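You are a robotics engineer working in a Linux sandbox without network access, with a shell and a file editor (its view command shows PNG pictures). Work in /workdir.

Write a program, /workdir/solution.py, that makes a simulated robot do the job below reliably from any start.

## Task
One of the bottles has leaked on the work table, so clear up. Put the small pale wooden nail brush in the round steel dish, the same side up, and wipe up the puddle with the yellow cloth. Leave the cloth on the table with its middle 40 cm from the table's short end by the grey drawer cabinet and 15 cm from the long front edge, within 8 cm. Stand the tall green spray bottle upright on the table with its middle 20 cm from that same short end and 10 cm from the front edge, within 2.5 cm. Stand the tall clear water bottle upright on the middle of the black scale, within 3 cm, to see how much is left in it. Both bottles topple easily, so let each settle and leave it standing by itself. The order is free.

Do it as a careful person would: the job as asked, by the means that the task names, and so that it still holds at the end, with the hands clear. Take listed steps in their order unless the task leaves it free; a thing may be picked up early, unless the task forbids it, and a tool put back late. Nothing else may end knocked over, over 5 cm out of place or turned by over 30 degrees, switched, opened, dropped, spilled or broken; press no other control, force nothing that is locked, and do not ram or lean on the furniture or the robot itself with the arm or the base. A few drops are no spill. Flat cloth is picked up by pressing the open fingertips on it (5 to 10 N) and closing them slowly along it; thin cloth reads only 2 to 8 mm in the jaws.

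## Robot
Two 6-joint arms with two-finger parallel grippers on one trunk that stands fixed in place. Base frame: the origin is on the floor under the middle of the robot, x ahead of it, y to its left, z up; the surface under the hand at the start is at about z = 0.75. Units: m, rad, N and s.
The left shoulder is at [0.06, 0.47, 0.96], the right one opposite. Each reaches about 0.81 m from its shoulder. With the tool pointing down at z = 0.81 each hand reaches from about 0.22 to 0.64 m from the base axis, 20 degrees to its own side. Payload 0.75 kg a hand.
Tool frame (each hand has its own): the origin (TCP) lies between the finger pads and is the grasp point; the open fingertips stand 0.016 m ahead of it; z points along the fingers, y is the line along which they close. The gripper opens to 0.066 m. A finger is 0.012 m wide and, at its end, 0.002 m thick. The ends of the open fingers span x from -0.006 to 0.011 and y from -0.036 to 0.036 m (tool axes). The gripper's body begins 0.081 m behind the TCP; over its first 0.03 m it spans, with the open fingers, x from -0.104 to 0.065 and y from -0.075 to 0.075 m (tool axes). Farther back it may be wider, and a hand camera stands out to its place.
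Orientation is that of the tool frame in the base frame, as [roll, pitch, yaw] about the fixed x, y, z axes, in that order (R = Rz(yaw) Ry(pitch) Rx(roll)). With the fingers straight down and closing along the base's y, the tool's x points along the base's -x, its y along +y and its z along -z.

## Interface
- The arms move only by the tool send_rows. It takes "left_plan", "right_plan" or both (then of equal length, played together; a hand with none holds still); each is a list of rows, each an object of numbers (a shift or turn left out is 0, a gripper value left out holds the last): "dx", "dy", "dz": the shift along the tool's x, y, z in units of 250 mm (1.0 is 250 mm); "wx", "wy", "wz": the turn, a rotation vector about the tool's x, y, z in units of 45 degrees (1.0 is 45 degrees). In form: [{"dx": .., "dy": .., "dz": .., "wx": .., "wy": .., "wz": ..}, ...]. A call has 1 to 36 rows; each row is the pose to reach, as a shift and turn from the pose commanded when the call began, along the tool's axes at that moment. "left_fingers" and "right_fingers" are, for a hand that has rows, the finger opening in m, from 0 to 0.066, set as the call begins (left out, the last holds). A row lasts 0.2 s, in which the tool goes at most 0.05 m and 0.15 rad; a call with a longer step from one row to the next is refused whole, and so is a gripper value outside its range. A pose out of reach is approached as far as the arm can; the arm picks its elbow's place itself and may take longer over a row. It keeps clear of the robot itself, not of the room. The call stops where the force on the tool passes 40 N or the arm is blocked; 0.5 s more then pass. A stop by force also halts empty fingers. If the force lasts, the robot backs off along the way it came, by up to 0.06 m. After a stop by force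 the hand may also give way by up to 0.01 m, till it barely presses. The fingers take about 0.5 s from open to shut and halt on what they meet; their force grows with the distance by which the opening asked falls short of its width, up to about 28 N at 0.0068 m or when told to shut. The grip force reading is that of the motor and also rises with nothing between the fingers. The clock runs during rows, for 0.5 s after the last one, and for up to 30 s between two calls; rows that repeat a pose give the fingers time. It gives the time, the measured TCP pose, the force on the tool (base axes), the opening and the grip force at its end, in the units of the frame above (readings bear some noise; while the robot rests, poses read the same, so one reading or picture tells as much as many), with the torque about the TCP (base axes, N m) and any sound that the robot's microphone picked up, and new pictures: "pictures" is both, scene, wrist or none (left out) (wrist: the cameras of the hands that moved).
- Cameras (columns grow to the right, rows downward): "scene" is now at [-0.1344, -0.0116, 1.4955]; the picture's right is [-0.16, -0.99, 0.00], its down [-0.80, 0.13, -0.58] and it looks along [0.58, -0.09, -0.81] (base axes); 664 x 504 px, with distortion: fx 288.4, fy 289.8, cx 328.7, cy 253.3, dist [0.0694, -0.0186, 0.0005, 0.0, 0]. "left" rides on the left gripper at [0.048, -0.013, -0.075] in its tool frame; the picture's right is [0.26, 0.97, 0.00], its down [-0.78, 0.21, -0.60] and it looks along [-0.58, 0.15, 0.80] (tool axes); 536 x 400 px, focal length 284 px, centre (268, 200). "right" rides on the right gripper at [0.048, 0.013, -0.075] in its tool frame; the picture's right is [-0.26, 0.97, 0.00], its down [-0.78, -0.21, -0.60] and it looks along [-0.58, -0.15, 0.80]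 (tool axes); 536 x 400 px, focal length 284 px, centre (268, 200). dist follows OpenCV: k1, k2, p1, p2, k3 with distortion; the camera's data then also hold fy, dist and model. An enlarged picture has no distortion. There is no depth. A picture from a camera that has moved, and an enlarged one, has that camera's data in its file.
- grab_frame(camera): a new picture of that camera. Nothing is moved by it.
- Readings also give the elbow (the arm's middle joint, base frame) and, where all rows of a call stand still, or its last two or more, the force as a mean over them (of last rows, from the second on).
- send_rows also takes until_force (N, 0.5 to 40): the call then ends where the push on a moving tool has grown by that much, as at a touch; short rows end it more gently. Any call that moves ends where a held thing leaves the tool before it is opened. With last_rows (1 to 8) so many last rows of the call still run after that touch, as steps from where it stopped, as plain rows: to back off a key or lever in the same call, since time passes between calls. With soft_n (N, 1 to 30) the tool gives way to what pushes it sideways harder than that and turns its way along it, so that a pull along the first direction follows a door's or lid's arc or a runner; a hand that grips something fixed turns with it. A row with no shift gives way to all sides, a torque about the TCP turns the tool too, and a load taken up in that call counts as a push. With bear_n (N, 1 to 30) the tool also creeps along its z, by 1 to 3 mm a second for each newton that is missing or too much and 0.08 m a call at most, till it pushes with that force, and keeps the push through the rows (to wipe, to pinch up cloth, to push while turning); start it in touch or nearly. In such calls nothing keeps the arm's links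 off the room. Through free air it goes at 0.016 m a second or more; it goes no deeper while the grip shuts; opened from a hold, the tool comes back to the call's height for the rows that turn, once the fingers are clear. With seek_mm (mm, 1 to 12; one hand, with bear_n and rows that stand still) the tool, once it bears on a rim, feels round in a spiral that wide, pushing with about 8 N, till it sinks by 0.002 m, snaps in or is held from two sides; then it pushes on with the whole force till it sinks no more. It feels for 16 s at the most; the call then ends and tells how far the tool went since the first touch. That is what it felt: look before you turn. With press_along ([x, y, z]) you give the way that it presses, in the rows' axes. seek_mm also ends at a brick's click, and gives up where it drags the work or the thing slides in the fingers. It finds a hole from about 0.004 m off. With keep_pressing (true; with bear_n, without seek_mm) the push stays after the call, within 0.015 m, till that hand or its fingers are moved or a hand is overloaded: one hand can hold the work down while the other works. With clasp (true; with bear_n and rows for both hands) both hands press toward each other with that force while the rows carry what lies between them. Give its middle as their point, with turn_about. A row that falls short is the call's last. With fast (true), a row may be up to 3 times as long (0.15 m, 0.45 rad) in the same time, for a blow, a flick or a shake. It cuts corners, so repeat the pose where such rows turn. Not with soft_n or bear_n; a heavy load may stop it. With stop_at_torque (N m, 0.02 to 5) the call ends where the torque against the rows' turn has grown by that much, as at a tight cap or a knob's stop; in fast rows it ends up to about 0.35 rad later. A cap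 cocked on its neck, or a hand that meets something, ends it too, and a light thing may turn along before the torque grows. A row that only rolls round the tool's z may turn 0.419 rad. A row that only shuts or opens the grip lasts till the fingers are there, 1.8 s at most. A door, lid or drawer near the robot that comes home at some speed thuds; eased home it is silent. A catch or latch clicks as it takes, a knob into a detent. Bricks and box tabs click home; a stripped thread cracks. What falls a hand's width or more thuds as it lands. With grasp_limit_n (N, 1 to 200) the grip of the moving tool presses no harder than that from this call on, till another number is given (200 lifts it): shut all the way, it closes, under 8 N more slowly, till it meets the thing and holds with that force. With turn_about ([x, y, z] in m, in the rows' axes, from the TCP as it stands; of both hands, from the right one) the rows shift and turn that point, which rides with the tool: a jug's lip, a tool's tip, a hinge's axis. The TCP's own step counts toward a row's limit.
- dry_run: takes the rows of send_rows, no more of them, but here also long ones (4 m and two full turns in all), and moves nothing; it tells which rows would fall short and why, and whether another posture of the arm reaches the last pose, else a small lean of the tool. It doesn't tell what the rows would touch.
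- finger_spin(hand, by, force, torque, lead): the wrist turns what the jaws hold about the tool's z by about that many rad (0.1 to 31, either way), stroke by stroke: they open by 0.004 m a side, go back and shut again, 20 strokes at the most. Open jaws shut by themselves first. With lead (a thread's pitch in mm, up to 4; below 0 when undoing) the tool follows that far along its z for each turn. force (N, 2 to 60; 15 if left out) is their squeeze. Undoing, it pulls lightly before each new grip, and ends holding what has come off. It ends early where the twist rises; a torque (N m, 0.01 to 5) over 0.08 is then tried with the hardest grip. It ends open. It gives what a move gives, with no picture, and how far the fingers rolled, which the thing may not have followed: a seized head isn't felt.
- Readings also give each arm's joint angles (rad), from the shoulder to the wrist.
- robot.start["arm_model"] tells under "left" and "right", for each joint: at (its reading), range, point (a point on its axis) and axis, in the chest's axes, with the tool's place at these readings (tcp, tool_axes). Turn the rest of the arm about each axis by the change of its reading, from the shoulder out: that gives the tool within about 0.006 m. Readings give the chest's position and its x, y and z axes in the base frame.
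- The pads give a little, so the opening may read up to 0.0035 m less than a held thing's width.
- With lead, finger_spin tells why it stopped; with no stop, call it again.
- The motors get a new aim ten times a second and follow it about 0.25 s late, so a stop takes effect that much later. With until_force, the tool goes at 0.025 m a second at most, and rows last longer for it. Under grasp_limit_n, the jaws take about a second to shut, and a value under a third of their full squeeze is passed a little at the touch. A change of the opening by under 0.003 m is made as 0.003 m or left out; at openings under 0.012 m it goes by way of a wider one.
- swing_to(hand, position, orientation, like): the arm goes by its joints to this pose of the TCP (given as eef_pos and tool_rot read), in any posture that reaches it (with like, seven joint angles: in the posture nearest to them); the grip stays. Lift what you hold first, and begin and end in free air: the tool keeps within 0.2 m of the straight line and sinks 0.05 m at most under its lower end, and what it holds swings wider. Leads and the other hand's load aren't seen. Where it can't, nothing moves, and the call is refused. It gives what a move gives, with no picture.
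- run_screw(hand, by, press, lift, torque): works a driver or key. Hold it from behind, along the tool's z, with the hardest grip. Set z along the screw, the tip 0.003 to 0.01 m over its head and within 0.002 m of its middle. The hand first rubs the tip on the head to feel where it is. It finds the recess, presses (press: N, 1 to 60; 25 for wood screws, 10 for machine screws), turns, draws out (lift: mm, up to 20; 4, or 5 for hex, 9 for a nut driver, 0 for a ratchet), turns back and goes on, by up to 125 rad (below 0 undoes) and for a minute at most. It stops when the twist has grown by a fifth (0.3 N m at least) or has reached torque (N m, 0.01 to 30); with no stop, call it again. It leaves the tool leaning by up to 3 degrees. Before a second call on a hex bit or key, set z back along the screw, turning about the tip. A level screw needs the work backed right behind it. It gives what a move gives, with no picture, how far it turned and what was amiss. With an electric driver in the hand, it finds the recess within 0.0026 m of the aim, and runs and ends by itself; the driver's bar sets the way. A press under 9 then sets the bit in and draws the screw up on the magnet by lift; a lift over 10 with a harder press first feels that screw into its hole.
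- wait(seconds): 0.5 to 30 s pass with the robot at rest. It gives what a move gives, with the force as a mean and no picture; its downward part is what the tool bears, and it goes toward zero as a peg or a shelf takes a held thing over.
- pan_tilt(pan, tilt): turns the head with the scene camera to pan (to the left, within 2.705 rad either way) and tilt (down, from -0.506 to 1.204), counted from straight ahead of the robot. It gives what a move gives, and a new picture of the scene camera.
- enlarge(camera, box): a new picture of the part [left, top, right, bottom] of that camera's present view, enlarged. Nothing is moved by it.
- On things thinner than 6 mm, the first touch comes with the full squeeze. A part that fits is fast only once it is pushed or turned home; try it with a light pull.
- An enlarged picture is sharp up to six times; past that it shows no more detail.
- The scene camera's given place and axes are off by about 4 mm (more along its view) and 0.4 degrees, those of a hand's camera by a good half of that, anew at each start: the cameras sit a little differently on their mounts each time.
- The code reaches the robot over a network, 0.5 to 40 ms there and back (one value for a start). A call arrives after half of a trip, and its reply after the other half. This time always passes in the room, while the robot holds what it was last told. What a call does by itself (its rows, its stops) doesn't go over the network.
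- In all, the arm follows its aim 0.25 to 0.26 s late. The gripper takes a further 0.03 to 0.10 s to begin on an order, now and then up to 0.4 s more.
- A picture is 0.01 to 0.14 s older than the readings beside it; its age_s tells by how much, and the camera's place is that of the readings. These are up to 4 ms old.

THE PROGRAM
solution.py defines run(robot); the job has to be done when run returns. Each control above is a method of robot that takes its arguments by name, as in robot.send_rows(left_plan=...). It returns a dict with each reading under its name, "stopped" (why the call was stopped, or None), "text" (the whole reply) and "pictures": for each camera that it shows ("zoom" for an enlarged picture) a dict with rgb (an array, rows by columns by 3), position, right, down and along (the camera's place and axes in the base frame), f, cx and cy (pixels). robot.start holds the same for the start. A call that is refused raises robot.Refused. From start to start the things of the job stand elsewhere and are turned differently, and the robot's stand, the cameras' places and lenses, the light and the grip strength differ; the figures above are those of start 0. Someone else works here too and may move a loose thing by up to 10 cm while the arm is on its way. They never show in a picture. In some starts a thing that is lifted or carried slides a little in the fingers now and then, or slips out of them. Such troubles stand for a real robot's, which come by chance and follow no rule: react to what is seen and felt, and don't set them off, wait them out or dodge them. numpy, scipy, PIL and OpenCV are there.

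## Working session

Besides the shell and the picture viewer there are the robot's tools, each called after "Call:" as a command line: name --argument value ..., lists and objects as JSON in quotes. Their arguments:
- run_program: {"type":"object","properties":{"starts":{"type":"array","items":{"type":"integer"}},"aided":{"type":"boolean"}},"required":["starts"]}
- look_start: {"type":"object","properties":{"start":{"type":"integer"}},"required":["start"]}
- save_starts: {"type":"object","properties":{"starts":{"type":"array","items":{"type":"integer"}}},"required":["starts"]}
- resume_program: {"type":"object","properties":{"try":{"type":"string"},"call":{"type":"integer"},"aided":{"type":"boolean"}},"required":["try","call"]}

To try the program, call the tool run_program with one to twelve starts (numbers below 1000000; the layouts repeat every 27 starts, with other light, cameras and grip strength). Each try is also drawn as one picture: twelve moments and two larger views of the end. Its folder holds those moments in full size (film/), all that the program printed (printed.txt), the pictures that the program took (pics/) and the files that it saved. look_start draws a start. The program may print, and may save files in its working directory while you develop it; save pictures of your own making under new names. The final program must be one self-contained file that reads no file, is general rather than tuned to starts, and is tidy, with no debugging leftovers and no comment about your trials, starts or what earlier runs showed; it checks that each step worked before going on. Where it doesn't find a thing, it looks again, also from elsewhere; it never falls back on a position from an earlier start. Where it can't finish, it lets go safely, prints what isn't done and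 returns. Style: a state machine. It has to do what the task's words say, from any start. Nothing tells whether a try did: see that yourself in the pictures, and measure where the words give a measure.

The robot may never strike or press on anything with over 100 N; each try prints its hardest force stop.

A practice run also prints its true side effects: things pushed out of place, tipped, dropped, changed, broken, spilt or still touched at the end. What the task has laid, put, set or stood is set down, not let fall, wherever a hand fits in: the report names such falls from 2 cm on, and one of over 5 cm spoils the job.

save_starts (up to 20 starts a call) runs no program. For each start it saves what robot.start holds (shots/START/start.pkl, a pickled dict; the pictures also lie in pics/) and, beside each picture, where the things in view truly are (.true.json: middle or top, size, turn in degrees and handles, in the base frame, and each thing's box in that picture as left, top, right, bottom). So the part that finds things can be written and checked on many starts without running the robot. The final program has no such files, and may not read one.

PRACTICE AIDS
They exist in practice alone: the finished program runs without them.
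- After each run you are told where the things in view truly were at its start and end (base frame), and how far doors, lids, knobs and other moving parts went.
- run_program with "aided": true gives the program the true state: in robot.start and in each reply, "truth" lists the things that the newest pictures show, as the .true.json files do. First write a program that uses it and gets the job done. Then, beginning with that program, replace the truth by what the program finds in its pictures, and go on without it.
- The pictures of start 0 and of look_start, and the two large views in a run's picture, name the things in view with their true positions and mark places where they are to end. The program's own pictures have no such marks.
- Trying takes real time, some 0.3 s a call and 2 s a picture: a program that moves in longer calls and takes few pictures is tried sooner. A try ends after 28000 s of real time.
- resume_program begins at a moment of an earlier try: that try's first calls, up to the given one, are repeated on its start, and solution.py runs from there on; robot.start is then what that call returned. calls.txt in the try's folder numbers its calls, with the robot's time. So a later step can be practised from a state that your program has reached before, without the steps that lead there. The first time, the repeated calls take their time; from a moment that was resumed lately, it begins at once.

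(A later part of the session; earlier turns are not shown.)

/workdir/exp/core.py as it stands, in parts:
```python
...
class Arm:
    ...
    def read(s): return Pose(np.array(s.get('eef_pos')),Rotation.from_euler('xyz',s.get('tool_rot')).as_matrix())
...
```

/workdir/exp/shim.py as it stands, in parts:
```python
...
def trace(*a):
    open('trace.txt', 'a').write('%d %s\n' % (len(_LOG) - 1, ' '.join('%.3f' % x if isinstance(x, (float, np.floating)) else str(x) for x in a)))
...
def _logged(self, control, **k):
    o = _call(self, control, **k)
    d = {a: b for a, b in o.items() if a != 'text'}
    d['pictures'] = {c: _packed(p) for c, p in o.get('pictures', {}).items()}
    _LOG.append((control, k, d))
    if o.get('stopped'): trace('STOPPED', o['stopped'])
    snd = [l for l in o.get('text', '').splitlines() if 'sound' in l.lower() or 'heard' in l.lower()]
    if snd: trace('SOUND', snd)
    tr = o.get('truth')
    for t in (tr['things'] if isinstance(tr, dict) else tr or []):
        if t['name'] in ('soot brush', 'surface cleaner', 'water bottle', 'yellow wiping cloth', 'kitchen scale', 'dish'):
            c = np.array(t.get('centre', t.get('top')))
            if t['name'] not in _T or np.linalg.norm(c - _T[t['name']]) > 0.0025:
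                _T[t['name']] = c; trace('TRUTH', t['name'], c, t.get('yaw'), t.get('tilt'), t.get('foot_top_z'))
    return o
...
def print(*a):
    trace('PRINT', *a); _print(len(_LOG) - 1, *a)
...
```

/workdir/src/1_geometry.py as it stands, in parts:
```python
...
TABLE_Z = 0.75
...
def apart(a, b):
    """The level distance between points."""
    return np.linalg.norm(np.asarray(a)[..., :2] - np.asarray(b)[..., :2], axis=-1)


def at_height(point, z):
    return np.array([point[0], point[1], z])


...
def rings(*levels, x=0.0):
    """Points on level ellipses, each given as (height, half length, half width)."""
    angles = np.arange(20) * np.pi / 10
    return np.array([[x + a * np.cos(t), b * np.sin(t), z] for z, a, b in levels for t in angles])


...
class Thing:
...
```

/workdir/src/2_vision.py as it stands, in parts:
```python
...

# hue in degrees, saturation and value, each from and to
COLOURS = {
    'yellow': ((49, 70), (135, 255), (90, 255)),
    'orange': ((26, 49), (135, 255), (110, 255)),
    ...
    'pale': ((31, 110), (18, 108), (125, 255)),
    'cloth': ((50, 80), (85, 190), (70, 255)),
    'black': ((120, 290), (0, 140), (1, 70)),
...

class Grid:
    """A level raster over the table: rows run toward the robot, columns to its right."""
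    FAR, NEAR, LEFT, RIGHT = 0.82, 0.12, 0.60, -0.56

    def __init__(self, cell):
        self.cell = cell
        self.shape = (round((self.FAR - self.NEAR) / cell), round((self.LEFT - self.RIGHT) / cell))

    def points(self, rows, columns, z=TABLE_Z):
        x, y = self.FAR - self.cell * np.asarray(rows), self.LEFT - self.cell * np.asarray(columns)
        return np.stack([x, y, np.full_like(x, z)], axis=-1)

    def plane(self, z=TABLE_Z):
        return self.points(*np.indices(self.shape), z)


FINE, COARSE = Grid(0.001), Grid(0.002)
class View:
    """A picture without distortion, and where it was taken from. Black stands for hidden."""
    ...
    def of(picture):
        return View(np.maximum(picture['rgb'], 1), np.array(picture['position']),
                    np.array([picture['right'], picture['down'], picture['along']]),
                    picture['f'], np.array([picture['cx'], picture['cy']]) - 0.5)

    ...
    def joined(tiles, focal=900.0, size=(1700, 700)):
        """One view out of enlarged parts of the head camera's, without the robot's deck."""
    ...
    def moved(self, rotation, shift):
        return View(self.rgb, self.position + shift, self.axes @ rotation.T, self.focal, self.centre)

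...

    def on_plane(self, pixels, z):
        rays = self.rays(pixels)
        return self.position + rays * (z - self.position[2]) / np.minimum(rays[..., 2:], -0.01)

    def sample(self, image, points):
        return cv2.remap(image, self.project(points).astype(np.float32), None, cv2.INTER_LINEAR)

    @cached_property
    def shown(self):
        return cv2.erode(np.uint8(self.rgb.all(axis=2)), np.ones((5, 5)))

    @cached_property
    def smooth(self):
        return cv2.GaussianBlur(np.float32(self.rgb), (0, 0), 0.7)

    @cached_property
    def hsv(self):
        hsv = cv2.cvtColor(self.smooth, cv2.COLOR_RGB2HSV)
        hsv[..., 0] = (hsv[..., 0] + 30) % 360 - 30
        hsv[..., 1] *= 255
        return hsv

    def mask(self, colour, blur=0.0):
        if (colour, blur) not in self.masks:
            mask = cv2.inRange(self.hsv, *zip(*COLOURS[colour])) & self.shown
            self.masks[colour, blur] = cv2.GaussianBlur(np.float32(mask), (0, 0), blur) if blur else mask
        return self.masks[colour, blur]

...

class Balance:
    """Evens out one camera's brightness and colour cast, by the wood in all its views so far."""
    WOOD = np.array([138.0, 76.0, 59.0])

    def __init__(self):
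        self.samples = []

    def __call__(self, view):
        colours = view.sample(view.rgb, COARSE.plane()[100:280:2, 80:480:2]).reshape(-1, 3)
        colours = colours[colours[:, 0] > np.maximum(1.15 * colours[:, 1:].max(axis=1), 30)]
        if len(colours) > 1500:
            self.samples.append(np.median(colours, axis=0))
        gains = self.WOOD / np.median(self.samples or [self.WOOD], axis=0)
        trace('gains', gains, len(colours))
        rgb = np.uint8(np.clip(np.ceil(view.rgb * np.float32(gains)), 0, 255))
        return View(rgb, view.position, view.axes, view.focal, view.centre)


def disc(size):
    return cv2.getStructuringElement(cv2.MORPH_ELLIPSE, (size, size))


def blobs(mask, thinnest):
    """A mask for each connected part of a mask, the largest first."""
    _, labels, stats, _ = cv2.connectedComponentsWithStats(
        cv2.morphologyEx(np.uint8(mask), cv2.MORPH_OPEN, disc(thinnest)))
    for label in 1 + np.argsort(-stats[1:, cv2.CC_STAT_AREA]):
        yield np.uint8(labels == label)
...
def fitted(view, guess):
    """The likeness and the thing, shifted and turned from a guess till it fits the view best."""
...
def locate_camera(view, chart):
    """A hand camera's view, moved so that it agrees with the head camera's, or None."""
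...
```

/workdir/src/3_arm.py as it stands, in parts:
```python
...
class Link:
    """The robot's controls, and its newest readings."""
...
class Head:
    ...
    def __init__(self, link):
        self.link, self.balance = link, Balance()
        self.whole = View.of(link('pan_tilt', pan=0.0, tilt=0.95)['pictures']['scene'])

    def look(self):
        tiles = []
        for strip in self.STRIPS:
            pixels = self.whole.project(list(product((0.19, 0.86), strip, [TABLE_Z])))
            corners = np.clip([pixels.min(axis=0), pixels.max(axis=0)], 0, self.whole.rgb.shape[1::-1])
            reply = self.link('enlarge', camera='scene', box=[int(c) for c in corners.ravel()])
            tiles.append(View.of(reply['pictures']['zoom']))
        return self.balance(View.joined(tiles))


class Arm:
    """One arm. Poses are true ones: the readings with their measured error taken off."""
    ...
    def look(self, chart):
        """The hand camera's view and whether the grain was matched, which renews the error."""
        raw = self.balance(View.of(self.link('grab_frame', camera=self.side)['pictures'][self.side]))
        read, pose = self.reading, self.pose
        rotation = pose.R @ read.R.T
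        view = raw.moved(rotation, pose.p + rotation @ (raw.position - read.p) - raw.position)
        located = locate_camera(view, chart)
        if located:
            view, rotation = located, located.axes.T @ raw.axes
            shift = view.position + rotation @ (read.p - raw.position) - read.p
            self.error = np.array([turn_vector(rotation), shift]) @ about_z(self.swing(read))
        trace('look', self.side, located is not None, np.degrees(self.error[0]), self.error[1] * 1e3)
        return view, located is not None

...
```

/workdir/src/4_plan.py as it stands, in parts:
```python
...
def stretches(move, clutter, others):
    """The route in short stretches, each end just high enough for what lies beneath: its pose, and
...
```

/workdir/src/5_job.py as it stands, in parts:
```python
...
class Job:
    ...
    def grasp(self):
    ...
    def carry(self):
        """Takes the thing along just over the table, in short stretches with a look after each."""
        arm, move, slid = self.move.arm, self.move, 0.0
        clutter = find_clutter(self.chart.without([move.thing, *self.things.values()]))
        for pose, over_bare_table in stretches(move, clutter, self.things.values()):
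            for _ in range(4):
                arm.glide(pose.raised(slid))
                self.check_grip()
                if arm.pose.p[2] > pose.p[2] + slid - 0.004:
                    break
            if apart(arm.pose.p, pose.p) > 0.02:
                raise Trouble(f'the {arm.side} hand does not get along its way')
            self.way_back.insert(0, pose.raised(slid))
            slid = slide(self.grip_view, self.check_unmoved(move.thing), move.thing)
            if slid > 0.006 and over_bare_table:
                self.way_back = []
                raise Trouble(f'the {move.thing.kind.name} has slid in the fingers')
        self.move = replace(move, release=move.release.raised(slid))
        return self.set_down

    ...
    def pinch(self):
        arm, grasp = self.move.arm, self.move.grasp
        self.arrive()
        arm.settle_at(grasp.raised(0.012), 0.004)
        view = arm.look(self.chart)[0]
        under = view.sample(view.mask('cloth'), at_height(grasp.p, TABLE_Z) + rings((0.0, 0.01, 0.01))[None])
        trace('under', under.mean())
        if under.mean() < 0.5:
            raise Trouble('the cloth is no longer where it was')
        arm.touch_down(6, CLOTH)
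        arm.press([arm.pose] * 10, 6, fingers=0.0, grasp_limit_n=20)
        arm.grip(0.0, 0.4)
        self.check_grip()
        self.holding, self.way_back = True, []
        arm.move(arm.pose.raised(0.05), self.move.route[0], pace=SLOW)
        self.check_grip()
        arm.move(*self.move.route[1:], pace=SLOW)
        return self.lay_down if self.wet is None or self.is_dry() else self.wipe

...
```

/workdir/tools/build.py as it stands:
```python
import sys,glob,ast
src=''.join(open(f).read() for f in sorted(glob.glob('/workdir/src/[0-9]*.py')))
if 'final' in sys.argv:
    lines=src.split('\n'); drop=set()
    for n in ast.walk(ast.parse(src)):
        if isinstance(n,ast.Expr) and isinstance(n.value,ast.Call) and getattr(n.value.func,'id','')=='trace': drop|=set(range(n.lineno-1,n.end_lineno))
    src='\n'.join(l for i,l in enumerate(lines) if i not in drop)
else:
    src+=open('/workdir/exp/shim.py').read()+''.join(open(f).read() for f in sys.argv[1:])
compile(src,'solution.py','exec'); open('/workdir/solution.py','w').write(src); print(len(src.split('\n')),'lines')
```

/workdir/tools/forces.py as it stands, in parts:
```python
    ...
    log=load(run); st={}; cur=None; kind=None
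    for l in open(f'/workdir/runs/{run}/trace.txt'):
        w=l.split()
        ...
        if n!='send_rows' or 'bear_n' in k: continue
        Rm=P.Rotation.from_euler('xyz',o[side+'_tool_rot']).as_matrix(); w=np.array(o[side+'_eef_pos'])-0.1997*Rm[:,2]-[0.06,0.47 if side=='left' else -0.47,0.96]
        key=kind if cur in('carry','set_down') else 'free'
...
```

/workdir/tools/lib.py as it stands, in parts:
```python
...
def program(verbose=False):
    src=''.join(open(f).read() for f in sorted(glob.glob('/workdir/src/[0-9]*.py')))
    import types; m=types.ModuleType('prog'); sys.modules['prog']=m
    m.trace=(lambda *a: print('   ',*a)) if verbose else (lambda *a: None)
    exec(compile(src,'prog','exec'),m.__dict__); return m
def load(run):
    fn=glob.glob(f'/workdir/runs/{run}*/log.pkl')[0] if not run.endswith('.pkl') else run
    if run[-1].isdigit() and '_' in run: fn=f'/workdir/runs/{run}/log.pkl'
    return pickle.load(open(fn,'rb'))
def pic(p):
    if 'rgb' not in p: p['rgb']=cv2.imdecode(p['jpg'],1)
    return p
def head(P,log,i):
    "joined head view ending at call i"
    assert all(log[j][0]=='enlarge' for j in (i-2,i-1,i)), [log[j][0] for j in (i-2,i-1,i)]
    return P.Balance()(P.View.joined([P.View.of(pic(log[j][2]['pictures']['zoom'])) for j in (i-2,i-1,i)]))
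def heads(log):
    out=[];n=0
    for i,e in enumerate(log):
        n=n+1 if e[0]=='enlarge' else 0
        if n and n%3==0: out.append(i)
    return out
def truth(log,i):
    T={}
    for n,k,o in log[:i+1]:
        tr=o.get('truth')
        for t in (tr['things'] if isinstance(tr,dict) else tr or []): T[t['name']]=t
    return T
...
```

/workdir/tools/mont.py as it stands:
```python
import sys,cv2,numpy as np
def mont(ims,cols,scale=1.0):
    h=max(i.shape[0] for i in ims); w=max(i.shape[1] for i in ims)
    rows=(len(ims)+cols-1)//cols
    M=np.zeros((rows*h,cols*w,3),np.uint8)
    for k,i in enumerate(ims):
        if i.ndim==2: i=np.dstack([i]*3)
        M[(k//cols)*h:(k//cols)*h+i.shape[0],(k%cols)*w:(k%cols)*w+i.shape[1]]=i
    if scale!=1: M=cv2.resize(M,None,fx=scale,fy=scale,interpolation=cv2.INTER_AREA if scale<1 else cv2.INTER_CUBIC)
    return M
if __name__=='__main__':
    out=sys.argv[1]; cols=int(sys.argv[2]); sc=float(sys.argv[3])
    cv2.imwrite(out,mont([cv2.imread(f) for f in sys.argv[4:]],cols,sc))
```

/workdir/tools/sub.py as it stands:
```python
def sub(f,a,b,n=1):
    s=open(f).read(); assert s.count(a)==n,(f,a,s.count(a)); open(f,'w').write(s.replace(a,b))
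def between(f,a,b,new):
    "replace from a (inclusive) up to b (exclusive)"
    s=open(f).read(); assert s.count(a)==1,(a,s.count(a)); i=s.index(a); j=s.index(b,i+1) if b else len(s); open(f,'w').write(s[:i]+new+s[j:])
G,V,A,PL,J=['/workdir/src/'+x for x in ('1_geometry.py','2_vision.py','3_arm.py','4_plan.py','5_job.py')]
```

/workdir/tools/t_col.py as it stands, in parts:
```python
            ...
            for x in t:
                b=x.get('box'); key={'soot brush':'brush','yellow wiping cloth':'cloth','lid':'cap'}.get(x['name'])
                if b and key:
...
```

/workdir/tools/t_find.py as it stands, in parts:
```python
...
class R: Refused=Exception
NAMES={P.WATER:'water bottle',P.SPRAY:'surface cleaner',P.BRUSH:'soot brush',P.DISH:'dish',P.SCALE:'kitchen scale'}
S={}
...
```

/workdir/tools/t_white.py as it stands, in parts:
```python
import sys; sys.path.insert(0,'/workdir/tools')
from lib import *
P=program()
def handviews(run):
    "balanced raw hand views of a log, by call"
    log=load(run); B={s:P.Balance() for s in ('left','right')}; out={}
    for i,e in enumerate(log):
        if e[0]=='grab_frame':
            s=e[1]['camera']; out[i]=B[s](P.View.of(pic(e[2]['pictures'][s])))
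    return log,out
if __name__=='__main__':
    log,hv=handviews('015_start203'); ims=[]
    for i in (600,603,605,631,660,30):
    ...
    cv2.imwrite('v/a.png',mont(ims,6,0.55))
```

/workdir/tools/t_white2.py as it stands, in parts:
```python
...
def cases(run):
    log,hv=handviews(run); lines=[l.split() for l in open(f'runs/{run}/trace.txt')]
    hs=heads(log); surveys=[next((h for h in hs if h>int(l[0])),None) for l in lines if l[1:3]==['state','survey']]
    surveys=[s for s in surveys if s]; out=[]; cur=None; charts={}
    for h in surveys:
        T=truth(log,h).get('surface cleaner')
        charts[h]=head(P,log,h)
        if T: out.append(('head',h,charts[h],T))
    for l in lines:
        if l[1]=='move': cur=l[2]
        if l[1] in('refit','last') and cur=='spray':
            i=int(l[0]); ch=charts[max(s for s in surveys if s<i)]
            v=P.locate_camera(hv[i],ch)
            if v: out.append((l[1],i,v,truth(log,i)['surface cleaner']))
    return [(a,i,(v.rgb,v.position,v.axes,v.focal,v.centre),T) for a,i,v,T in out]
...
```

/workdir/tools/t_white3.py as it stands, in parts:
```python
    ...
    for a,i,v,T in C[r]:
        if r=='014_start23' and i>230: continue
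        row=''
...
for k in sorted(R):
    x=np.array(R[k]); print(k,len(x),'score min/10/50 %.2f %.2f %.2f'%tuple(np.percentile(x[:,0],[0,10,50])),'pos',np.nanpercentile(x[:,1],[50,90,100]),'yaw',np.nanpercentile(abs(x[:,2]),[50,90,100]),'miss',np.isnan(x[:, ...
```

```bash
cd /workdir && python - <<'EOF'
import sys; sys.path.insert(0,'tools')
from sub import *
between(V,"class Balance:","def disc(size)",'''class Balance:
    """Evens out one camera's colour cast by the robot's own grey, and its brightness by the wood."""
    GREY, WOOD_RED = np.array([0.81, 1.0, 1.13]), 138.0

    def __init__(self):
        self.greys, self.woods = [], []

    def learn(self, view):
        colours = np.float32(view.rgb[::4, ::4]).reshape(-1, 3)
        red, green, blue = colours.T
        grey = colours[(blue > 0.85 * red) & (blue > 0.8 * green) & (green > 30) & (blue < 230)]
        if len(grey) > 500:
            self.greys.append(np.median(grey / grey[:, 1:2], axis=0))
        colours = view.sample(view.rgb, COARSE.plane()[100:280:2, 80:480:2]).reshape(-1, 3)
        wood = colours[colours[:, 0] > np.maximum(1.15 * colours[:, 1:].max(axis=1), 30)]
        if len(wood) > 1500:
            self.woods.append(np.median(wood[:, 0]))

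    def applied(self, view):
        gains = self.GREY / np.median(self.greys or [self.GREY], axis=0)
        gains *= self.WOOD_RED / np.median(self.woods or [self.WOOD_RED]) / gains[0]
        trace('gains', gains)
        rgb = np.uint8(np.clip(np.ceil(view.rgb * np.float32(gains)), 0, 255))
        return View(rgb, view.position, view.axes, view.focal, view.centre)


''')
sub(A,"""['pictures']['scene'])

""","""['pictures']['scene'])
        self.balance.learn(self.whole)

""")
sub(A,"return self.balance(View.joined(tiles))","return self.balance.applied(View.joined(tiles))")
sub(A,"""        raw = self.balance(View.of(self.link('grab_frame', camera=self.side)['pictures'][self.side]))
        read, pose""","""        raw = View.of(self.link('grab_frame', camera=self.side)['pictures'][self.side])
        self.balance.learn(raw)
        raw, read, pose""")
sub(A,"raw, read, pose = self.reading, self.pose","raw, read, pose = self.balance.applied(raw), self.reading, self.pose")
sub(J,"""        under = view.sample(view.mask('cloth'), at_height(grasp.p, TABLE_Z) + rings((0.0, 0.01, 0.01))[None])
        trace('under', under.mean())
        if under.mean() < 0.5:""","""        bare = view.sample(view.mask('reddish'), at_height(grasp.p, TABLE_Z) + rings((0.0, 0.012, 0.012))[None])
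        trace('under', bare.mean())
        if bare.mean() > 0.3:""")
sub(J,"""        for pose, over_bare_table in stretches(move, clutter, self.things.values()):
            for _ in range(4):""","""        stops = stretches(move, clutter, self.things.values())
        for pose, over_bare_table in stops:
            for _ in range(1 if pose is stops[-1][0] else 4):""")
sub('tools/lib.py',"""    return P.Balance()(P.View.joined(""","""    B=P.Balance(); B.learn(P.View.of(pic(next(e for e in log if e[0]=='pan_tilt')[2]['pictures']['scene'])))
    return B.applied(P.View.joined(""")
sub('tools/t_white.py',"""out[i]=B[s](P.View.of(pic(e[2]['pictures'][s])))""","""v=P.View.of(pic(e[2]['pictures'][s])); B[s].learn(v); out[i]=B[s].applied(v)""")
EOF
cat > tools/t_refit.py <<'EOF'
# replays every close look of the logs with the present vision
import sys,os; sys.path.insert(0,'/workdir/tools')
from t_white import *
np.set_printoptions(precision=1,suppress=True,linewidth=200)
KN={'spray':(P.SPRAY,'surface cleaner'),'water':(P.WATER,'water bottle'),'brush':(P.BRUSH,'soot brush')}
def cases(run):
    log,hv=handviews(run); lines=[l.replace('[',' ').replace(']',' ').split() for l in open(f'runs/{run}/trace.txt')]
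    hs=heads(log); surveys=[s for s in [next((h for h in hs if h>int(l[0])),None) for l in lines if l[1:3]==['state','survey']] if s]
    out=[]; charts={}; arms={}
    class R: Refused=Exception; start=log[0][2]
    link=P.Link(R); 
    for l in lines:
        i=int(l[0])
        if l[1]=='move': cur=l[2]; gp=np.array(l[-12:-9] if 0 else [x for x in l if x.replace('.','').replace('-','').isdigit()][1:4],float)
        if l[1]=='look': err=np.array(l[4:10],float); side=l[2]
        if l[1] in('refit','last','under'):
            s=max(s for s in surveys if s<i)
            if s not in charts: charts={s:head(P,log,s)}
            link.readings.update(log[i][2])
            for j in range(i,0,-1):
                if side+'_eef_pos' in log[j][2]: link.readings.update(log[j][2]); break
            arm=P.Arm(link,side); arm.error=np.array([np.radians(err[:3]),err[3:]/1e3]); raw=hv[i]; read,pose=arm.reading,arm.pose
            rot=pose.R@read.R.T; v=raw.moved(rot,pose.p+rot@(raw.position-read.p)-raw.position)
            loc=P.locate_camera(v,charts[s]); v=loc or v
            if l[1]=='under':
                pts=P.at_height(gp,.75)+P.rings((0.,.012,.012))[None]; out.append((run,'cloth','under',i,loc is not None,1-v.sample(v.mask('reddish'),pts).mean(),0,0,float(l[2]))); continue
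            k,n=KN[cur]; T=truth(log,i)[n]; c=np.array([*T['centre'][:2],T['foot_top_z'][0]]); yaw=np.radians(T['yaw']) if k.symmetry else 0.
            if P.apart(c,gp)>0.03: continue
            sc,t=P.fitted(v,P.Thing(k,c+[0.002,-0.002,0],yaw+0.05*bool(k.symmetry)))
            out.append((run,cur,l[1],i,loc is not None,sc,P.apart(t.foot,c)*1e3,np.degrees(t.yaw-yaw),float(l[2])))
    return out
if __name__=='__main__':
    from multiprocessing import Pool
    runs=sorted(r for r in os.listdir('runs') if (r[:3] in sys.argv[1:] or r in sys.argv[1:]) and r!='014_start23')
    with Pool(2,maxtasksperchild=1) as p: C=sum(p.map(cases,runs,1),[])
    R={}
    for c in C:
        R.setdefault(c[1:3],[]).append(c[4:8])
        if c[5]<0.5 or c[6]>16 or abs(c[7])>12: print(c[:5],'%.2f %.1f %.1f was %.2f'%c[5:])
    for k in sorted(R):
        x=np.array(R[k],float); print(k,len(x),'located %.2f'%x[:,0].mean(),'score min/10/50 %.2f %.2f %.2f'%tuple(np.percentile(x[:,1],[0,10,50])),'pos',np.percentile(x[:,2],[50,90,100]),'yaw',np.percentile(abs(x[:,3]),[50,90,100]))
EOF
time python tools/t_refit.py 014 015 019
```

```text
('015_start200', 'brush', 'refit', 86, True) 0.67 39.6 6.8 was 0.92
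('015_start202', 'spray', 'refit', 85, True) 0.45 0.3 0.2 was 0.67
('015_start203', 'spray', 'refit', 605, True) 0.54 18.1 5.4 was 0.58
('015_start204', 'spray', 'refit', 161, True) 0.49 5.1 1.9 was 0.68
('015_start204', 'spray', 'refit', 166, False) 0.43 5.5 2.1 was 0.69
('015_start204', 'spray', 'last', 171, False) 0.40 4.2 1.0 was 0.65
('015_start207', 'spray', 'last', 84, True) 0.47 2.9 0.3 was 0.77
('015_start207', 'brush', 'last', 135, False) 0.82 17.5 3.6 was 0.96
('015_start23', 'spray', 'last', 164, True) 0.64 15.3 14.2 was 0.69
('015_start24', 'spray', 'last', 244, True) 0.57 33.1 12.4 was 0.62
('019_start203', 'spray', 'refit', 154, True) 0.44 7.5 2.5 was 0.72
('019_start203', 'spray', 'last', 158, True) 0.45 1.5 9.4 was 0.66
('019_start203', 'spray', 'last', 196, True) 0.46 5.5 9.2 was 0.60
('019_start30', 'spray', 'last', 259, True) 0.53 6.0 14.0 was 0.67
('019_start310', 'spray', 'refit', 90, True) 0.50 9.1 1.5 was 0.58
('019_start310', 'spray', 'last', 94, True) 0.49 13.2 6.7 was 0.56
('019_start312', 'spray', 'refit', 272, True) 0.49 7.1 0.7 was 0.66
('019_start358', 'spray', 'last', 173, True) 0.46 6.9 8.7 was 0.71
('brush', 'last') 20 located 0.25 score min/10/50 0.60 0.87 0.94 pos [ 6.3 12.2 17.5] yaw [0.9 2.6 3.6]
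('brush', 'refit') 47 located 0.77 score min/10/50 0.67 0.92 0.94 pos [ 6.1 11.8 39.6] yaw [0.6 2.2 6.8]
('cloth', 'under') 22 located 0.00 score min/10/50 1.00 1.00 1.00 pos [0. 0. 0.] yaw [0. 0. 0.]
('spray', 'last') 32 located 0.84 score min/10/50 0.40 0.46 0.58 pos [ 5.8 12.6 33.1] yaw [ 1.5  9.4 14.2]
('spray', 'refit') 74 located 0.95 score min/10/50 0.43 0.52 0.60 pos [ 7.2 11.8 18.1] yaw [1.1 3.3 9. ]
('water', 'last') 20 located 0.95 score min/10/50 0.73 0.81 0.88 pos [ 4.1  8.1 13.8] yaw [0. 0. 0.]
('water', 'refit') 51 located 1.00 score min/10/50 0.74 0.78 0.85 pos [ 6.2  8.7 11. ] yaw [0. 0. 0.]
real	1m29.062s
user	2m40.351s
sys	0m10.151s
```

```bash
cd /workdir && python tools/t_find.py 019 015_start203 015_start23
```

```text
015 203 6  wa 0.85  3 sp 0.77  3 br 0.88  2 di 0.58  8 sc 0.92  0 cl 274 pud 36
015 203 582  wa 0.72  3 sp 0.66  7 br 0.96  2 di 0.59  6 sc 0.91  0 cl 273 pud 38
015 203 722  wa 0.73  3 sp 0.66  7 br 0.96  2 di 0.59  6 sc 0.91  0 cl 275 pud 38
015 23 7  wa 0.80  2 sp 0.75  7 br 0.92  5 di 0.56  8 sc 0.90  0 cl 213 pud 36
015 23 153  wa 0.79  4 sp 0.74  7 br 0.98  5 di 0.57  8 sc 0.87  0 cl 213 pud 36
015 23 264  wa 0.79  4 sp 0.64  6 br 0.98  5 di 0.57  8 sc 0.87  0 cl 59 pud 0
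019 203 6  wa 0.86  3 sp 0.78  3 br 0.88  1 di 0.59  8 sc 0.92  0 cl 273 pud 36
019 203 286  wa 0.82  2 sp 0.70  4 br 0.91  5 di 0.61  6 sc 0.89  0 cl 270 pud 38
019 203 376  wa 0.82  2 sp 0.70  4 br 0.93  5 di 0.60  6 sc 0.89  0 cl 0 pud 0
019 30 6  wa 0.83  2 sp 0.77  3 br 0.91  3 di 0.65  5 sc 0.90  0 cl 310 pud 38
019 30 165  wa 0.84  1 sp 0.78  2 br 0.95  8 di 0.65  5 sc 0.89  0 cl 311 pud 38
019 30 355  wa 0.83  1 sp 0.71  3 br 0.95  8 di 0.65  5 sc 0.86  0 cl 98 pud 0
019 310 7  wa 0.81  3 sp 0.78  1 br 0.92  5 di 0.67  6 sc 0.92  0 cl 300 pud 38
019 310 221  wa 0.80  4 sp 0.65  9 br 0.90  5 di 0.48  6 sc 0.89  0 cl 298 pud 40
019 310 406  wa 0.81  4 sp 0.65  9 br 0.70 -- di 0.48  6 sc 0.89  0 cl 44 pud 0
019 312 8  wa 0.85  4 sp 0.78  3 br 0.91  7 di 0.59  9 sc 0.92  0 cl 312 pud 38
019 312 209  wa 0.85  3 sp 0.78  2 br 0.94 13 di 0.63  9 sc 0.90  0 cl 311 pud 40
019 312 372  wa 0.85  3 sp 0.72  8 br 0.94 14 di 0.67  9 sc 0.89  0 cl 65 pud 0
019 313 6  wa 0.85  3 sp 0.80  3 br 0.90  5 di 0.74  8 sc 0.91  0 cl 301 pud 37
019 313 221  wa 0.84  2 sp 0.79  2 br 0.95  4 di 0.75  8 sc 0.89  0 cl 302 pud 44
019 313 422  wa 0.84  2 sp 0.74  6 br 0.60 -- di 0.62  8 sc 0.86  0 cl 65 pud 0
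019 319 7  wa 0.85  1 sp 0.77  1 br 0.94  3 di 0.61  3 sc 0.93  0 cl 193 pud 32
019 319 159  wa 0.86  0 sp 0.76  1 br 0.95  4 di 0.65  3 sc 0.88  0 cl 193 pud 34
019 319 269  wa 0.85  0 sp 0.70  1 br 0.95  4 di 0.67  3 sc 0.87  0 cl 110 pud 0
019 322 7  wa 0.85  3 sp 0.79  3 br 0.90 10 di 0.56 15 sc 0.92  0 cl 307 pud 37
019 322 115  wa 0.85  2 sp 0.78  3 br 0.89 10 di 0.57 15 sc 0.92  0 cl 306 pud 37
019 322 376  wa 0.85  2 sp 0.73  8 br 0.90 18 di 0.60 15 sc 0.92  0 cl 65 pud 0
019 358 6  wa 0.85  3 sp 0.76  6 br 0.92  5 di 0.61 11 sc 0.91  0 cl 302 pud 39
019 358 158  wa 0.84  3 sp 0.75  6 br 0.96  5 di 0.61 11 sc 0.87  0 cl 302 pud 39
019 358 280  wa 0.84  3 sp 0.71  6 br 0.95  6 di 0.62 11 sc 0.87  0 cl 78 pud 0
```

```bash
cd /workdir && cat > /tmp/c.py <<'EOF'
import sys; sys.path.insert(0,'/workdir/tools')
from lib import *
P=program(); ims=[]
for r,h in [('019_start203',376),('019_start310',406),('015_start23',264),('019_start322',376),('015_start23',7),('019_start319',7),('019_start203',6),('019_start30',355)]:
    log=load(r); v=head(P,log,h); T=truth(log,h)['yellow wiping cloth']; c=np.array(T['centre'])
    g=c*[1,1,0]+[0,0,0.755]+np.stack([-np.indices((240,240))[0]*0.001+0.12,-np.indices((240,240))[1]*0.001+0.12,np.zeros((240,240))],-1)
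    top=v.sample(v.rgb,g); hsv=v.sample(v.hsv,g); m=v.sample(v.mask('cloth'),g)
    cm=lambda x:cv2.applyColorMap(np.uint8(np.clip(x,0,255)),cv2.COLORMAP_TURBO)
    ims+=[top[...,::-1].copy(),cm(hsv[...,0]*2.55),cm(hsv[...,1]),cm(hsv[...,2]),cv2.cvtColor(255*m,cv2.COLOR_GRAY2BGR)]
    y=hsv[(hsv[...,0]>38)&(hsv[...,0]<110)&(hsv[...,1]>30)]; print(r,h,np.percentile(y,[5,25,50,75,95],axis=0).T.round())
cv2.imwrite('v/a.png',mont(ims,10,0.75))
EOF
python /tmp/c.py
```

```text
019_start203 376 [[ 44.  49.  52.  54.  57.]
 [ 98. 116. 127. 138. 154.]
 [ 74. 109. 133. 158. 188.]]
019_start310 406 [[ 44.  49.  54.  59.  62.]
 [ 94. 109. 125. 145. 163.]
 [ 83. 110. 136. 174. 199.]]
015_start23 264 [[ 45.  51.  53.  56.  60.]
 [100. 120. 130. 141. 154.]
 [ 77. 107. 129. 158. 174.]]
019_start322 376 [[ 44.  53.  55.  56.  58.]
 [ 93. 113. 120. 127. 140.]
 [107. 132. 159. 175. 202.]]
015_start23 7 [[ 44.  55.  55.  56.  58.]
 [100. 121. 131. 137. 181.]
 [125. 157. 174. 186. 197.]]
019_start319 7 [[ 44.  55.  56.  57.  59.]
 [ 94. 120. 130. 135. 169.]
 [148. 183. 205. 216. 234.]]
019_start203 6 [[ 47.  51.  52.  52.  53.]
 [110. 128. 135. 141. 150.]
 [132. 161. 176. 184. 193.]]
019_start30 355 [[ 48.  53.  56.  60.  63.]
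 [ 92. 108. 125. 137. 149.]
 [104. 144. 177. 197. 214.]]
```

View /workdir/v/a.png

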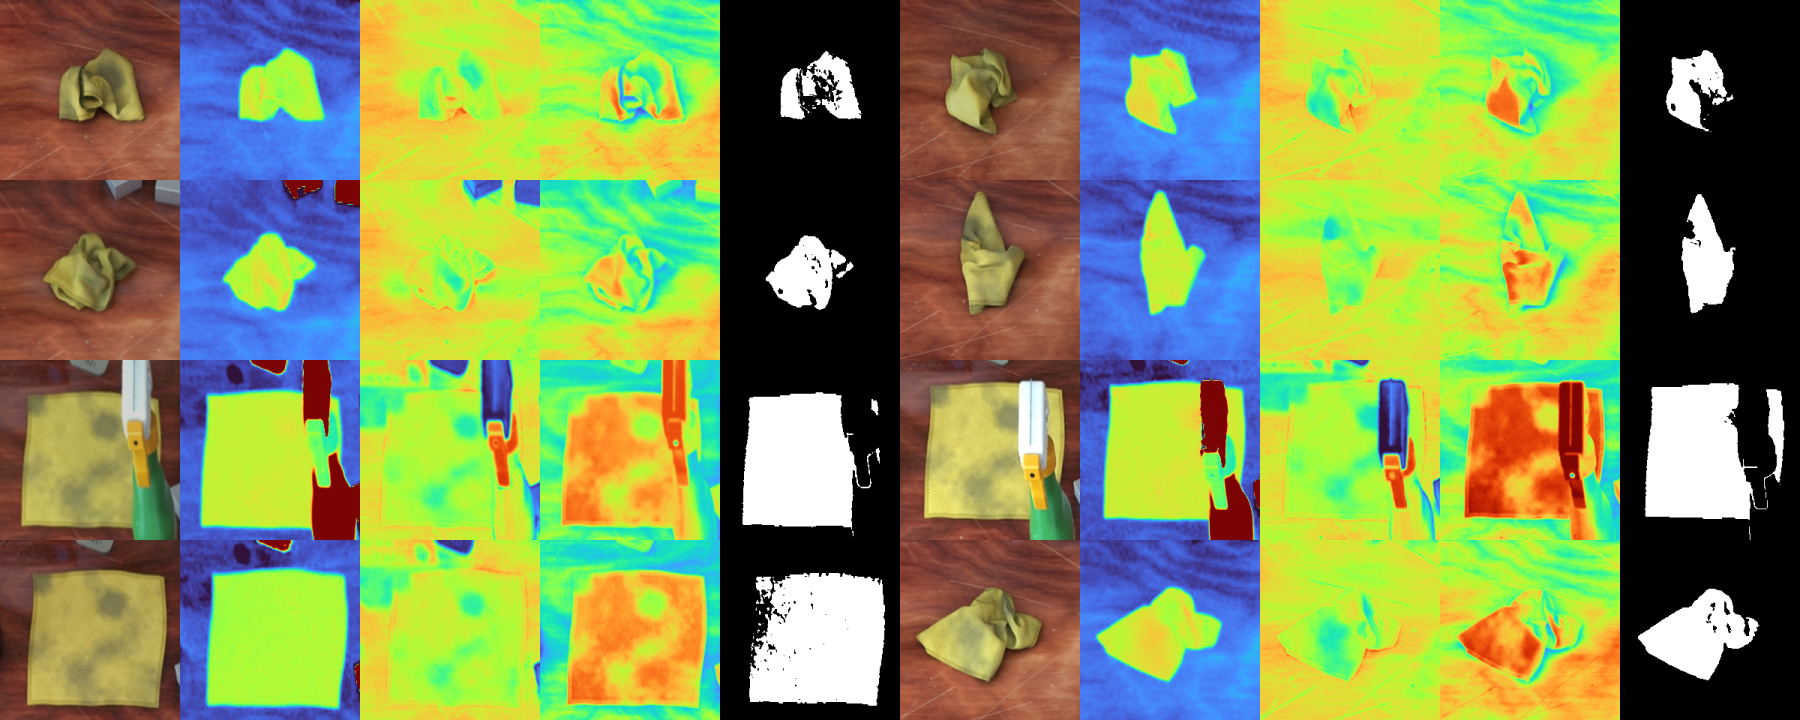

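```bash
cd /workdir && python - <<'EOF'
import sys; sys.path.insert(0,'tools')
from sub import *
sub(V,"gains = self.GREY / np.median(self.greys or [self.GREY], axis=0)","gains = (self.GREY / np.median(self.greys or [self.GREY], axis=0)) ** 0.75")
sub(V,"'yellow': ((49, 70),","'yellow': ((49, 85),")
sub(V,"'cloth': ((50, 80), (85, 190), (70, 255)),","'cloth': ((48, 95), (85, 190), (55, 255)),")
EOF
cat > /tmp/c.py <<'EOF'
import sys; sys.path.insert(0,'/workdir/tools')
from t_white import *
ims=[]
for r,i in [('015_start202',85),('015_start204',161),('015_start204',166),('019_start203',154),('019_start310',90),('019_start312',272)]:
    log,hv=handviews(r); v=hv[i]; cl=np.zeros_like(v.rgb); cl[v.mask('reddish')>0]=(0,0,90)
    for c,col in (('white',(255,255,255)),('green',(0,200,0)),('orange',(0,140,255)),('yellow',(0,255,255))): cl[v.mask(c)>0]=col
    ims+=[v.rgb[:280,100:450,::-1].copy(),cl[:280,100:450]]
cv2.imwrite('v/a.png',mont(ims,4,1.0))
EOF
python /tmp/c.py
```

```text
(no output)
```

View /workdir/v/a.png

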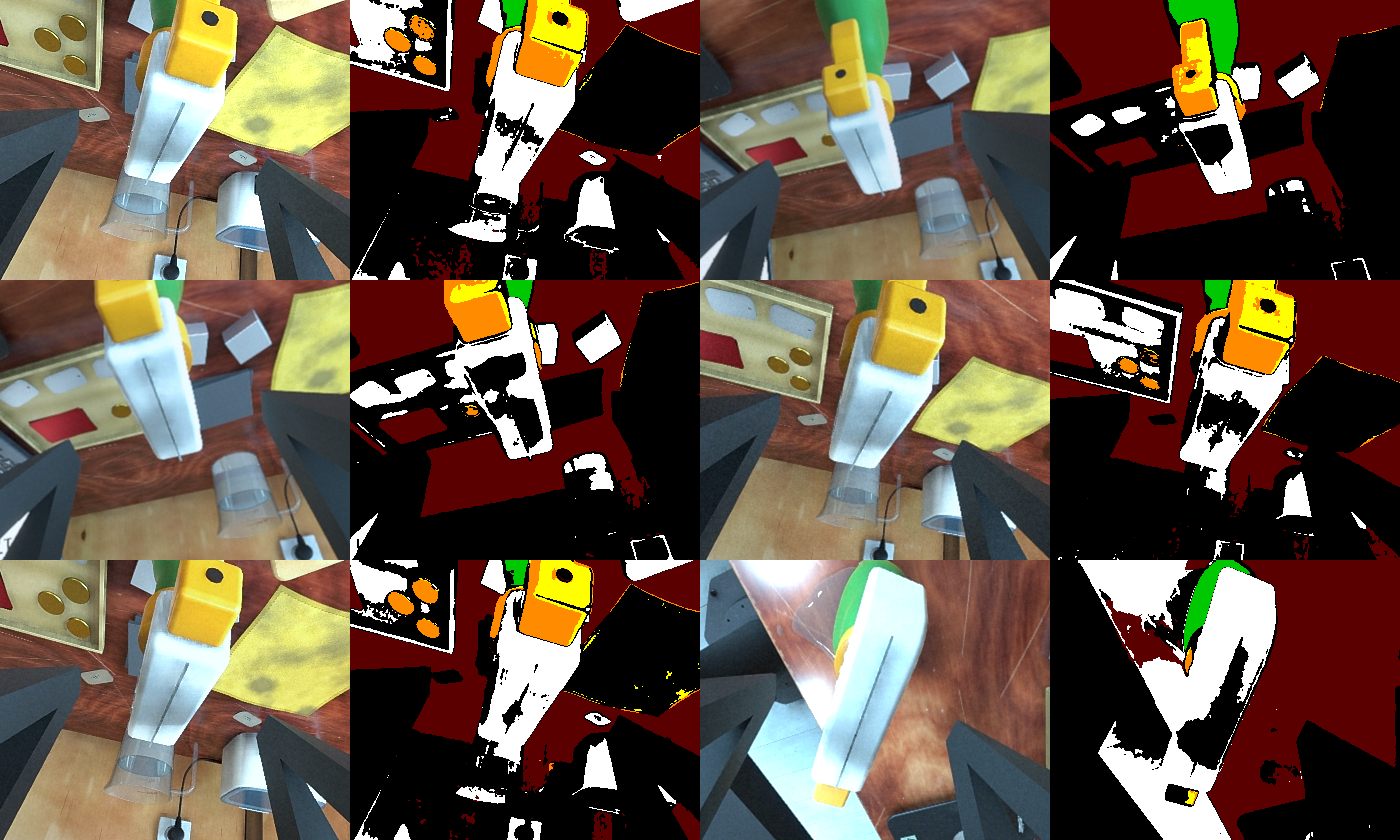

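```bash
cd /workdir && python - <<'EOF'
import sys; sys.path.insert(0,'tools')
from sub import *
between(V,"# hue in degrees","class Grid:",'''# the least value, and ranges of hue (in degrees) and saturation
COLOURS = {
    'yellow': (90, ((49, 85), (135, 255))),
    'orange': (110, ((26, 49), (135, 255)), ((49, 57), (155, 255))),
    'green': (30, ((115, 175), (90, 255))),
    'white': (170, ((-30, 330), (0, 60)), ((175, 235), (60, 105))),
    'pale': (125, ((31, 110), (18, 108))),
    'cloth': (55, ((48, 95), (85, 190))),
    'black': (1, ((120, 290), (0, 140))),
    'reddish': (1, ((-30, 30), (35, 255))),
    'wood': (65, ((-12, 27), (95, 255))),
}


''')
s=open(V).read()
print(s[s.index('    def mask('):s.index('    @cached_property\n    def tabletop')])
EOF
```

```text
    def mask(self, colour, blur=0.0):
        if (colour, blur) not in self.masks:
            mask = cv2.inRange(self.hsv, *zip(*COLOURS[colour])) & self.shown
            self.masks[colour, blur] = cv2.GaussianBlur(np.float32(mask), (0, 0), blur) if blur else mask
        return self.masks[colour, blur]

    def telling(self, colour):
        """Where the colour would be recognised: not hidden, and not in too deep a shade for it."""
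        if colour not in self.masks:
            self.masks[colour] = self.shown & (self.mask('reddish') | (self.hsv[..., 2] >= COLOURS[colour][2][0]))
        return self.masks[colour]
```

```bash
cd /workdir && python - <<'EOF'
import sys; sys.path.insert(0,'tools')
from sub import *
between(V,"# the least value, and ranges","class Grid:",'''# hue in degrees, saturation and value, each from and to; a colour may have several such ranges
COLOURS = {
    'yellow': [((49, 85), (135, 255), (90, 255))],
    'orange': [((26, 49), (135, 255), (110, 255)), ((49, 57), (155, 255), (110, 255))],
    'green': [((115, 175), (90, 255), (30, 255))],
    'white': [((-30, 330), (0, 60), (170, 255)), ((175, 235), (60, 105), (170, 255))],
    'pale': [((31, 110), (18, 108), (125, 255))],
    'cloth': [((48, 95), (85, 190), (55, 255))],
    'black': [((120, 290), (0, 140), (1, 70))],
    'reddish': [((-30, 30), (35, 255), (1, 255))],
    'wood': [((-12, 27), (95, 255), (65, 255))],
}


''')
sub(V,"mask = cv2.inRange(self.hsv, *zip(*COLOURS[colour])) & self.shown","mask = self.shown & np.max([cv2.inRange(self.hsv, *zip(*limits)) for limits in COLOURS[colour]], axis=0)")
sub(V,"""            self.masks[colour] = self.shown & (self.mask('reddish') | (self.hsv[..., 2] >= COLOURS[colour][2][0]))""","""            _, _, (darkest, _) = COLOURS[colour][0]
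            self.masks[colour] = self.shown & (self.mask('reddish') | (self.hsv[..., 2] >= darkest))""")
EOF
python tools/t_refit.py 014 015 019;  python tools/t_find.py 019 015_start203 015_start23
```

```text
('015_start203', 'spray', 'refit', 605, True) 0.55 17.2 5.4 was 0.58
('015_start23', 'spray', 'last', 164, True) 0.72 14.1 14.3 was 0.69
('019_start203', 'spray', 'last', 158, True) 0.70 10.0 17.8 was 0.66
('brush', 'last') 20 located 0.30 score min/10/50 0.60 0.88 0.95 pos [ 6.3 12.5 13.7] yaw [0.7 3.  3.3]
('brush', 'refit') 47 located 0.79 score min/10/50 0.75 0.92 0.94 pos [ 6.3 11.7 15.6] yaw [0.7 2.  3.6]
('cloth', 'under') 22 located 0.00 score min/10/50 1.00 1.00 1.00 pos [0. 0. 0.] yaw [0. 0. 0.]
('spray', 'last') 32 located 0.84 score min/10/50 0.56 0.60 0.69 pos [ 5.9 10.4 14.1] yaw [ 1.5  8.5 17.8]
('spray', 'refit') 74 located 0.95 score min/10/50 0.55 0.59 0.70 pos [ 6.9 12.2 17.2] yaw [1.  3.2 6.5]
('water', 'last') 20 located 0.95 score min/10/50 0.76 0.82 0.89 pos [ 4.4  8.2 10.9] yaw [0. 0. 0.]
('water', 'refit') 51 located 1.00 score min/10/50 0.72 0.78 0.86 pos [ 6.6  8.9 11.3] yaw [0. 0. 0.]
015 203 6  wa 0.86  2 sp 0.78  2 br 0.91  1 di 0.59  8 sc 0.91  0 cl 306 pud 37
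015 203 582  wa 0.76  0 sp 0.66  7 br 0.96  2 di 0.61  6 sc 0.91  0 cl 306 pud 40
015 203 722  wa 0.76  1 sp 0.66  7 br 0.96  2 di 0.61  6 sc 0.91  0 cl 305 pud 40
015 23 7  wa 0.80  3 sp 0.75  7 br 0.92  5 di 0.56  8 sc 0.90  0 cl 214 pud 36
015 23 153  wa 0.79  3 sp 0.74  8 br 0.98  5 di 0.57  8 sc 0.87  0 cl 215 pud 36
015 23 264  wa 0.79  4 sp 0.68  5 br 0.98  5 di 0.57  8 sc 0.87  0 cl 65 pud 0
019 203 6  wa 0.86  3 sp 0.78  3 br 0.91  1 di 0.61  8 sc 0.91  0 cl 307 pud 37
019 203 286  wa 0.80  3 sp 0.71  4 br 0.92  6 di 0.62  6 sc 0.87  0 cl 305 pud 39
019 203 376  wa 0.80  3 sp 0.71  4 br 0.90  5 di 0.62  6 sc 0.87  0 cl 69 pud 0
019 30 6  wa 0.83  3 sp 0.78  3 br 0.90  3 di 0.65  5 sc 0.90  0 cl 314 pud 38
019 30 165  wa 0.83  1 sp 0.80  2 br 0.95  6 di 0.65  5 sc 0.89  0 cl 315 pud 38
019 30 355  wa 0.83  1 sp 0.72  3 br 0.95  8 di 0.65  5 sc 0.86  0 cl 106 pud 0
019 310 7  wa 0.81  3 sp 0.78  1 br 0.92  5 di 0.67  6 sc 0.92  0 cl 313 pud 38
019 310 221  wa 0.81  4 sp 0.67  9 br 0.90  5 di 0.48  6 sc 0.89  0 cl 313 pud 40
019 310 406  wa 0.81  4 sp 0.68  9 br 0.68 -- di 0.47  6 sc 0.89  0 cl 54 pud 0
019 312 8  wa 0.85  4 sp 0.79  3 br 0.91  7 di 0.60  9 sc 0.91  0 cl 320 pud 39
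019 312 209  wa 0.85  3 sp 0.79  2 br 0.94 13 di 0.63  9 sc 0.89  0 cl 319 pud 41
019 312 372  wa 0.84  3 sp 0.73  7 br 0.94 13 di 0.68  9 sc 0.89  0 cl 72 pud 0
019 313 6  wa 0.84  3 sp 0.80  3 br 0.90  5 di 0.74  8 sc 0.91  0 cl 310 pud 37
019 313 221  wa 0.84  3 sp 0.80  3 br 0.95  4 di 0.75  8 sc 0.89  0 cl 309 pud 45
019 313 422  wa 0.83  2 sp 0.74  6 br 0.59 -- di 0.63  8 sc 0.85  0 cl 68 pud 0
019 319 7  wa 0.85  1 sp 0.77  1 br 0.94  3 di 0.61  3 sc 0.93  0 cl 195 pud 32
019 319 159  wa 0.86  0 sp 0.77  1 br 0.95  4 di 0.65  3 sc 0.88  0 cl 195 pud 34
019 319 269  wa 0.85  0 sp 0.70  1 br 0.95  4 di 0.67  3 sc 0.88  0 cl 112 pud 0
019 322 7  wa 0.84  3 sp 0.79  3 br 0.93 10 di 0.57 15 sc 0.91  0 cl 317 pud 38
019 322 115  wa 0.84  3 sp 0.79  3 br 0.93  9 di 0.59 15 sc 0.91  0 cl 317 pud 38
019 322 376  wa 0.84  3 sp 0.74  8 br 0.93 16 di 0.61 15 sc 0.91  0 cl 73 pud 0
019 358 6  wa 0.84  3 sp 0.77  6 br 0.92  5 di 0.61 11 sc 0.91  0 cl 305 pud 39
019 358 158  wa 0.84  3 sp 0.76  6 br 0.96  5 di 0.62 11 sc 0.86  0 cl 306 pud 39
019 358 280  wa 0.84  3 sp 0.72  6 br 0.95  5 di 0.62 11 sc 0.86  0 cl 83 pud 0
```

```bash
cd /workdir && python tools/build.py
```

```text
1462 lines
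```

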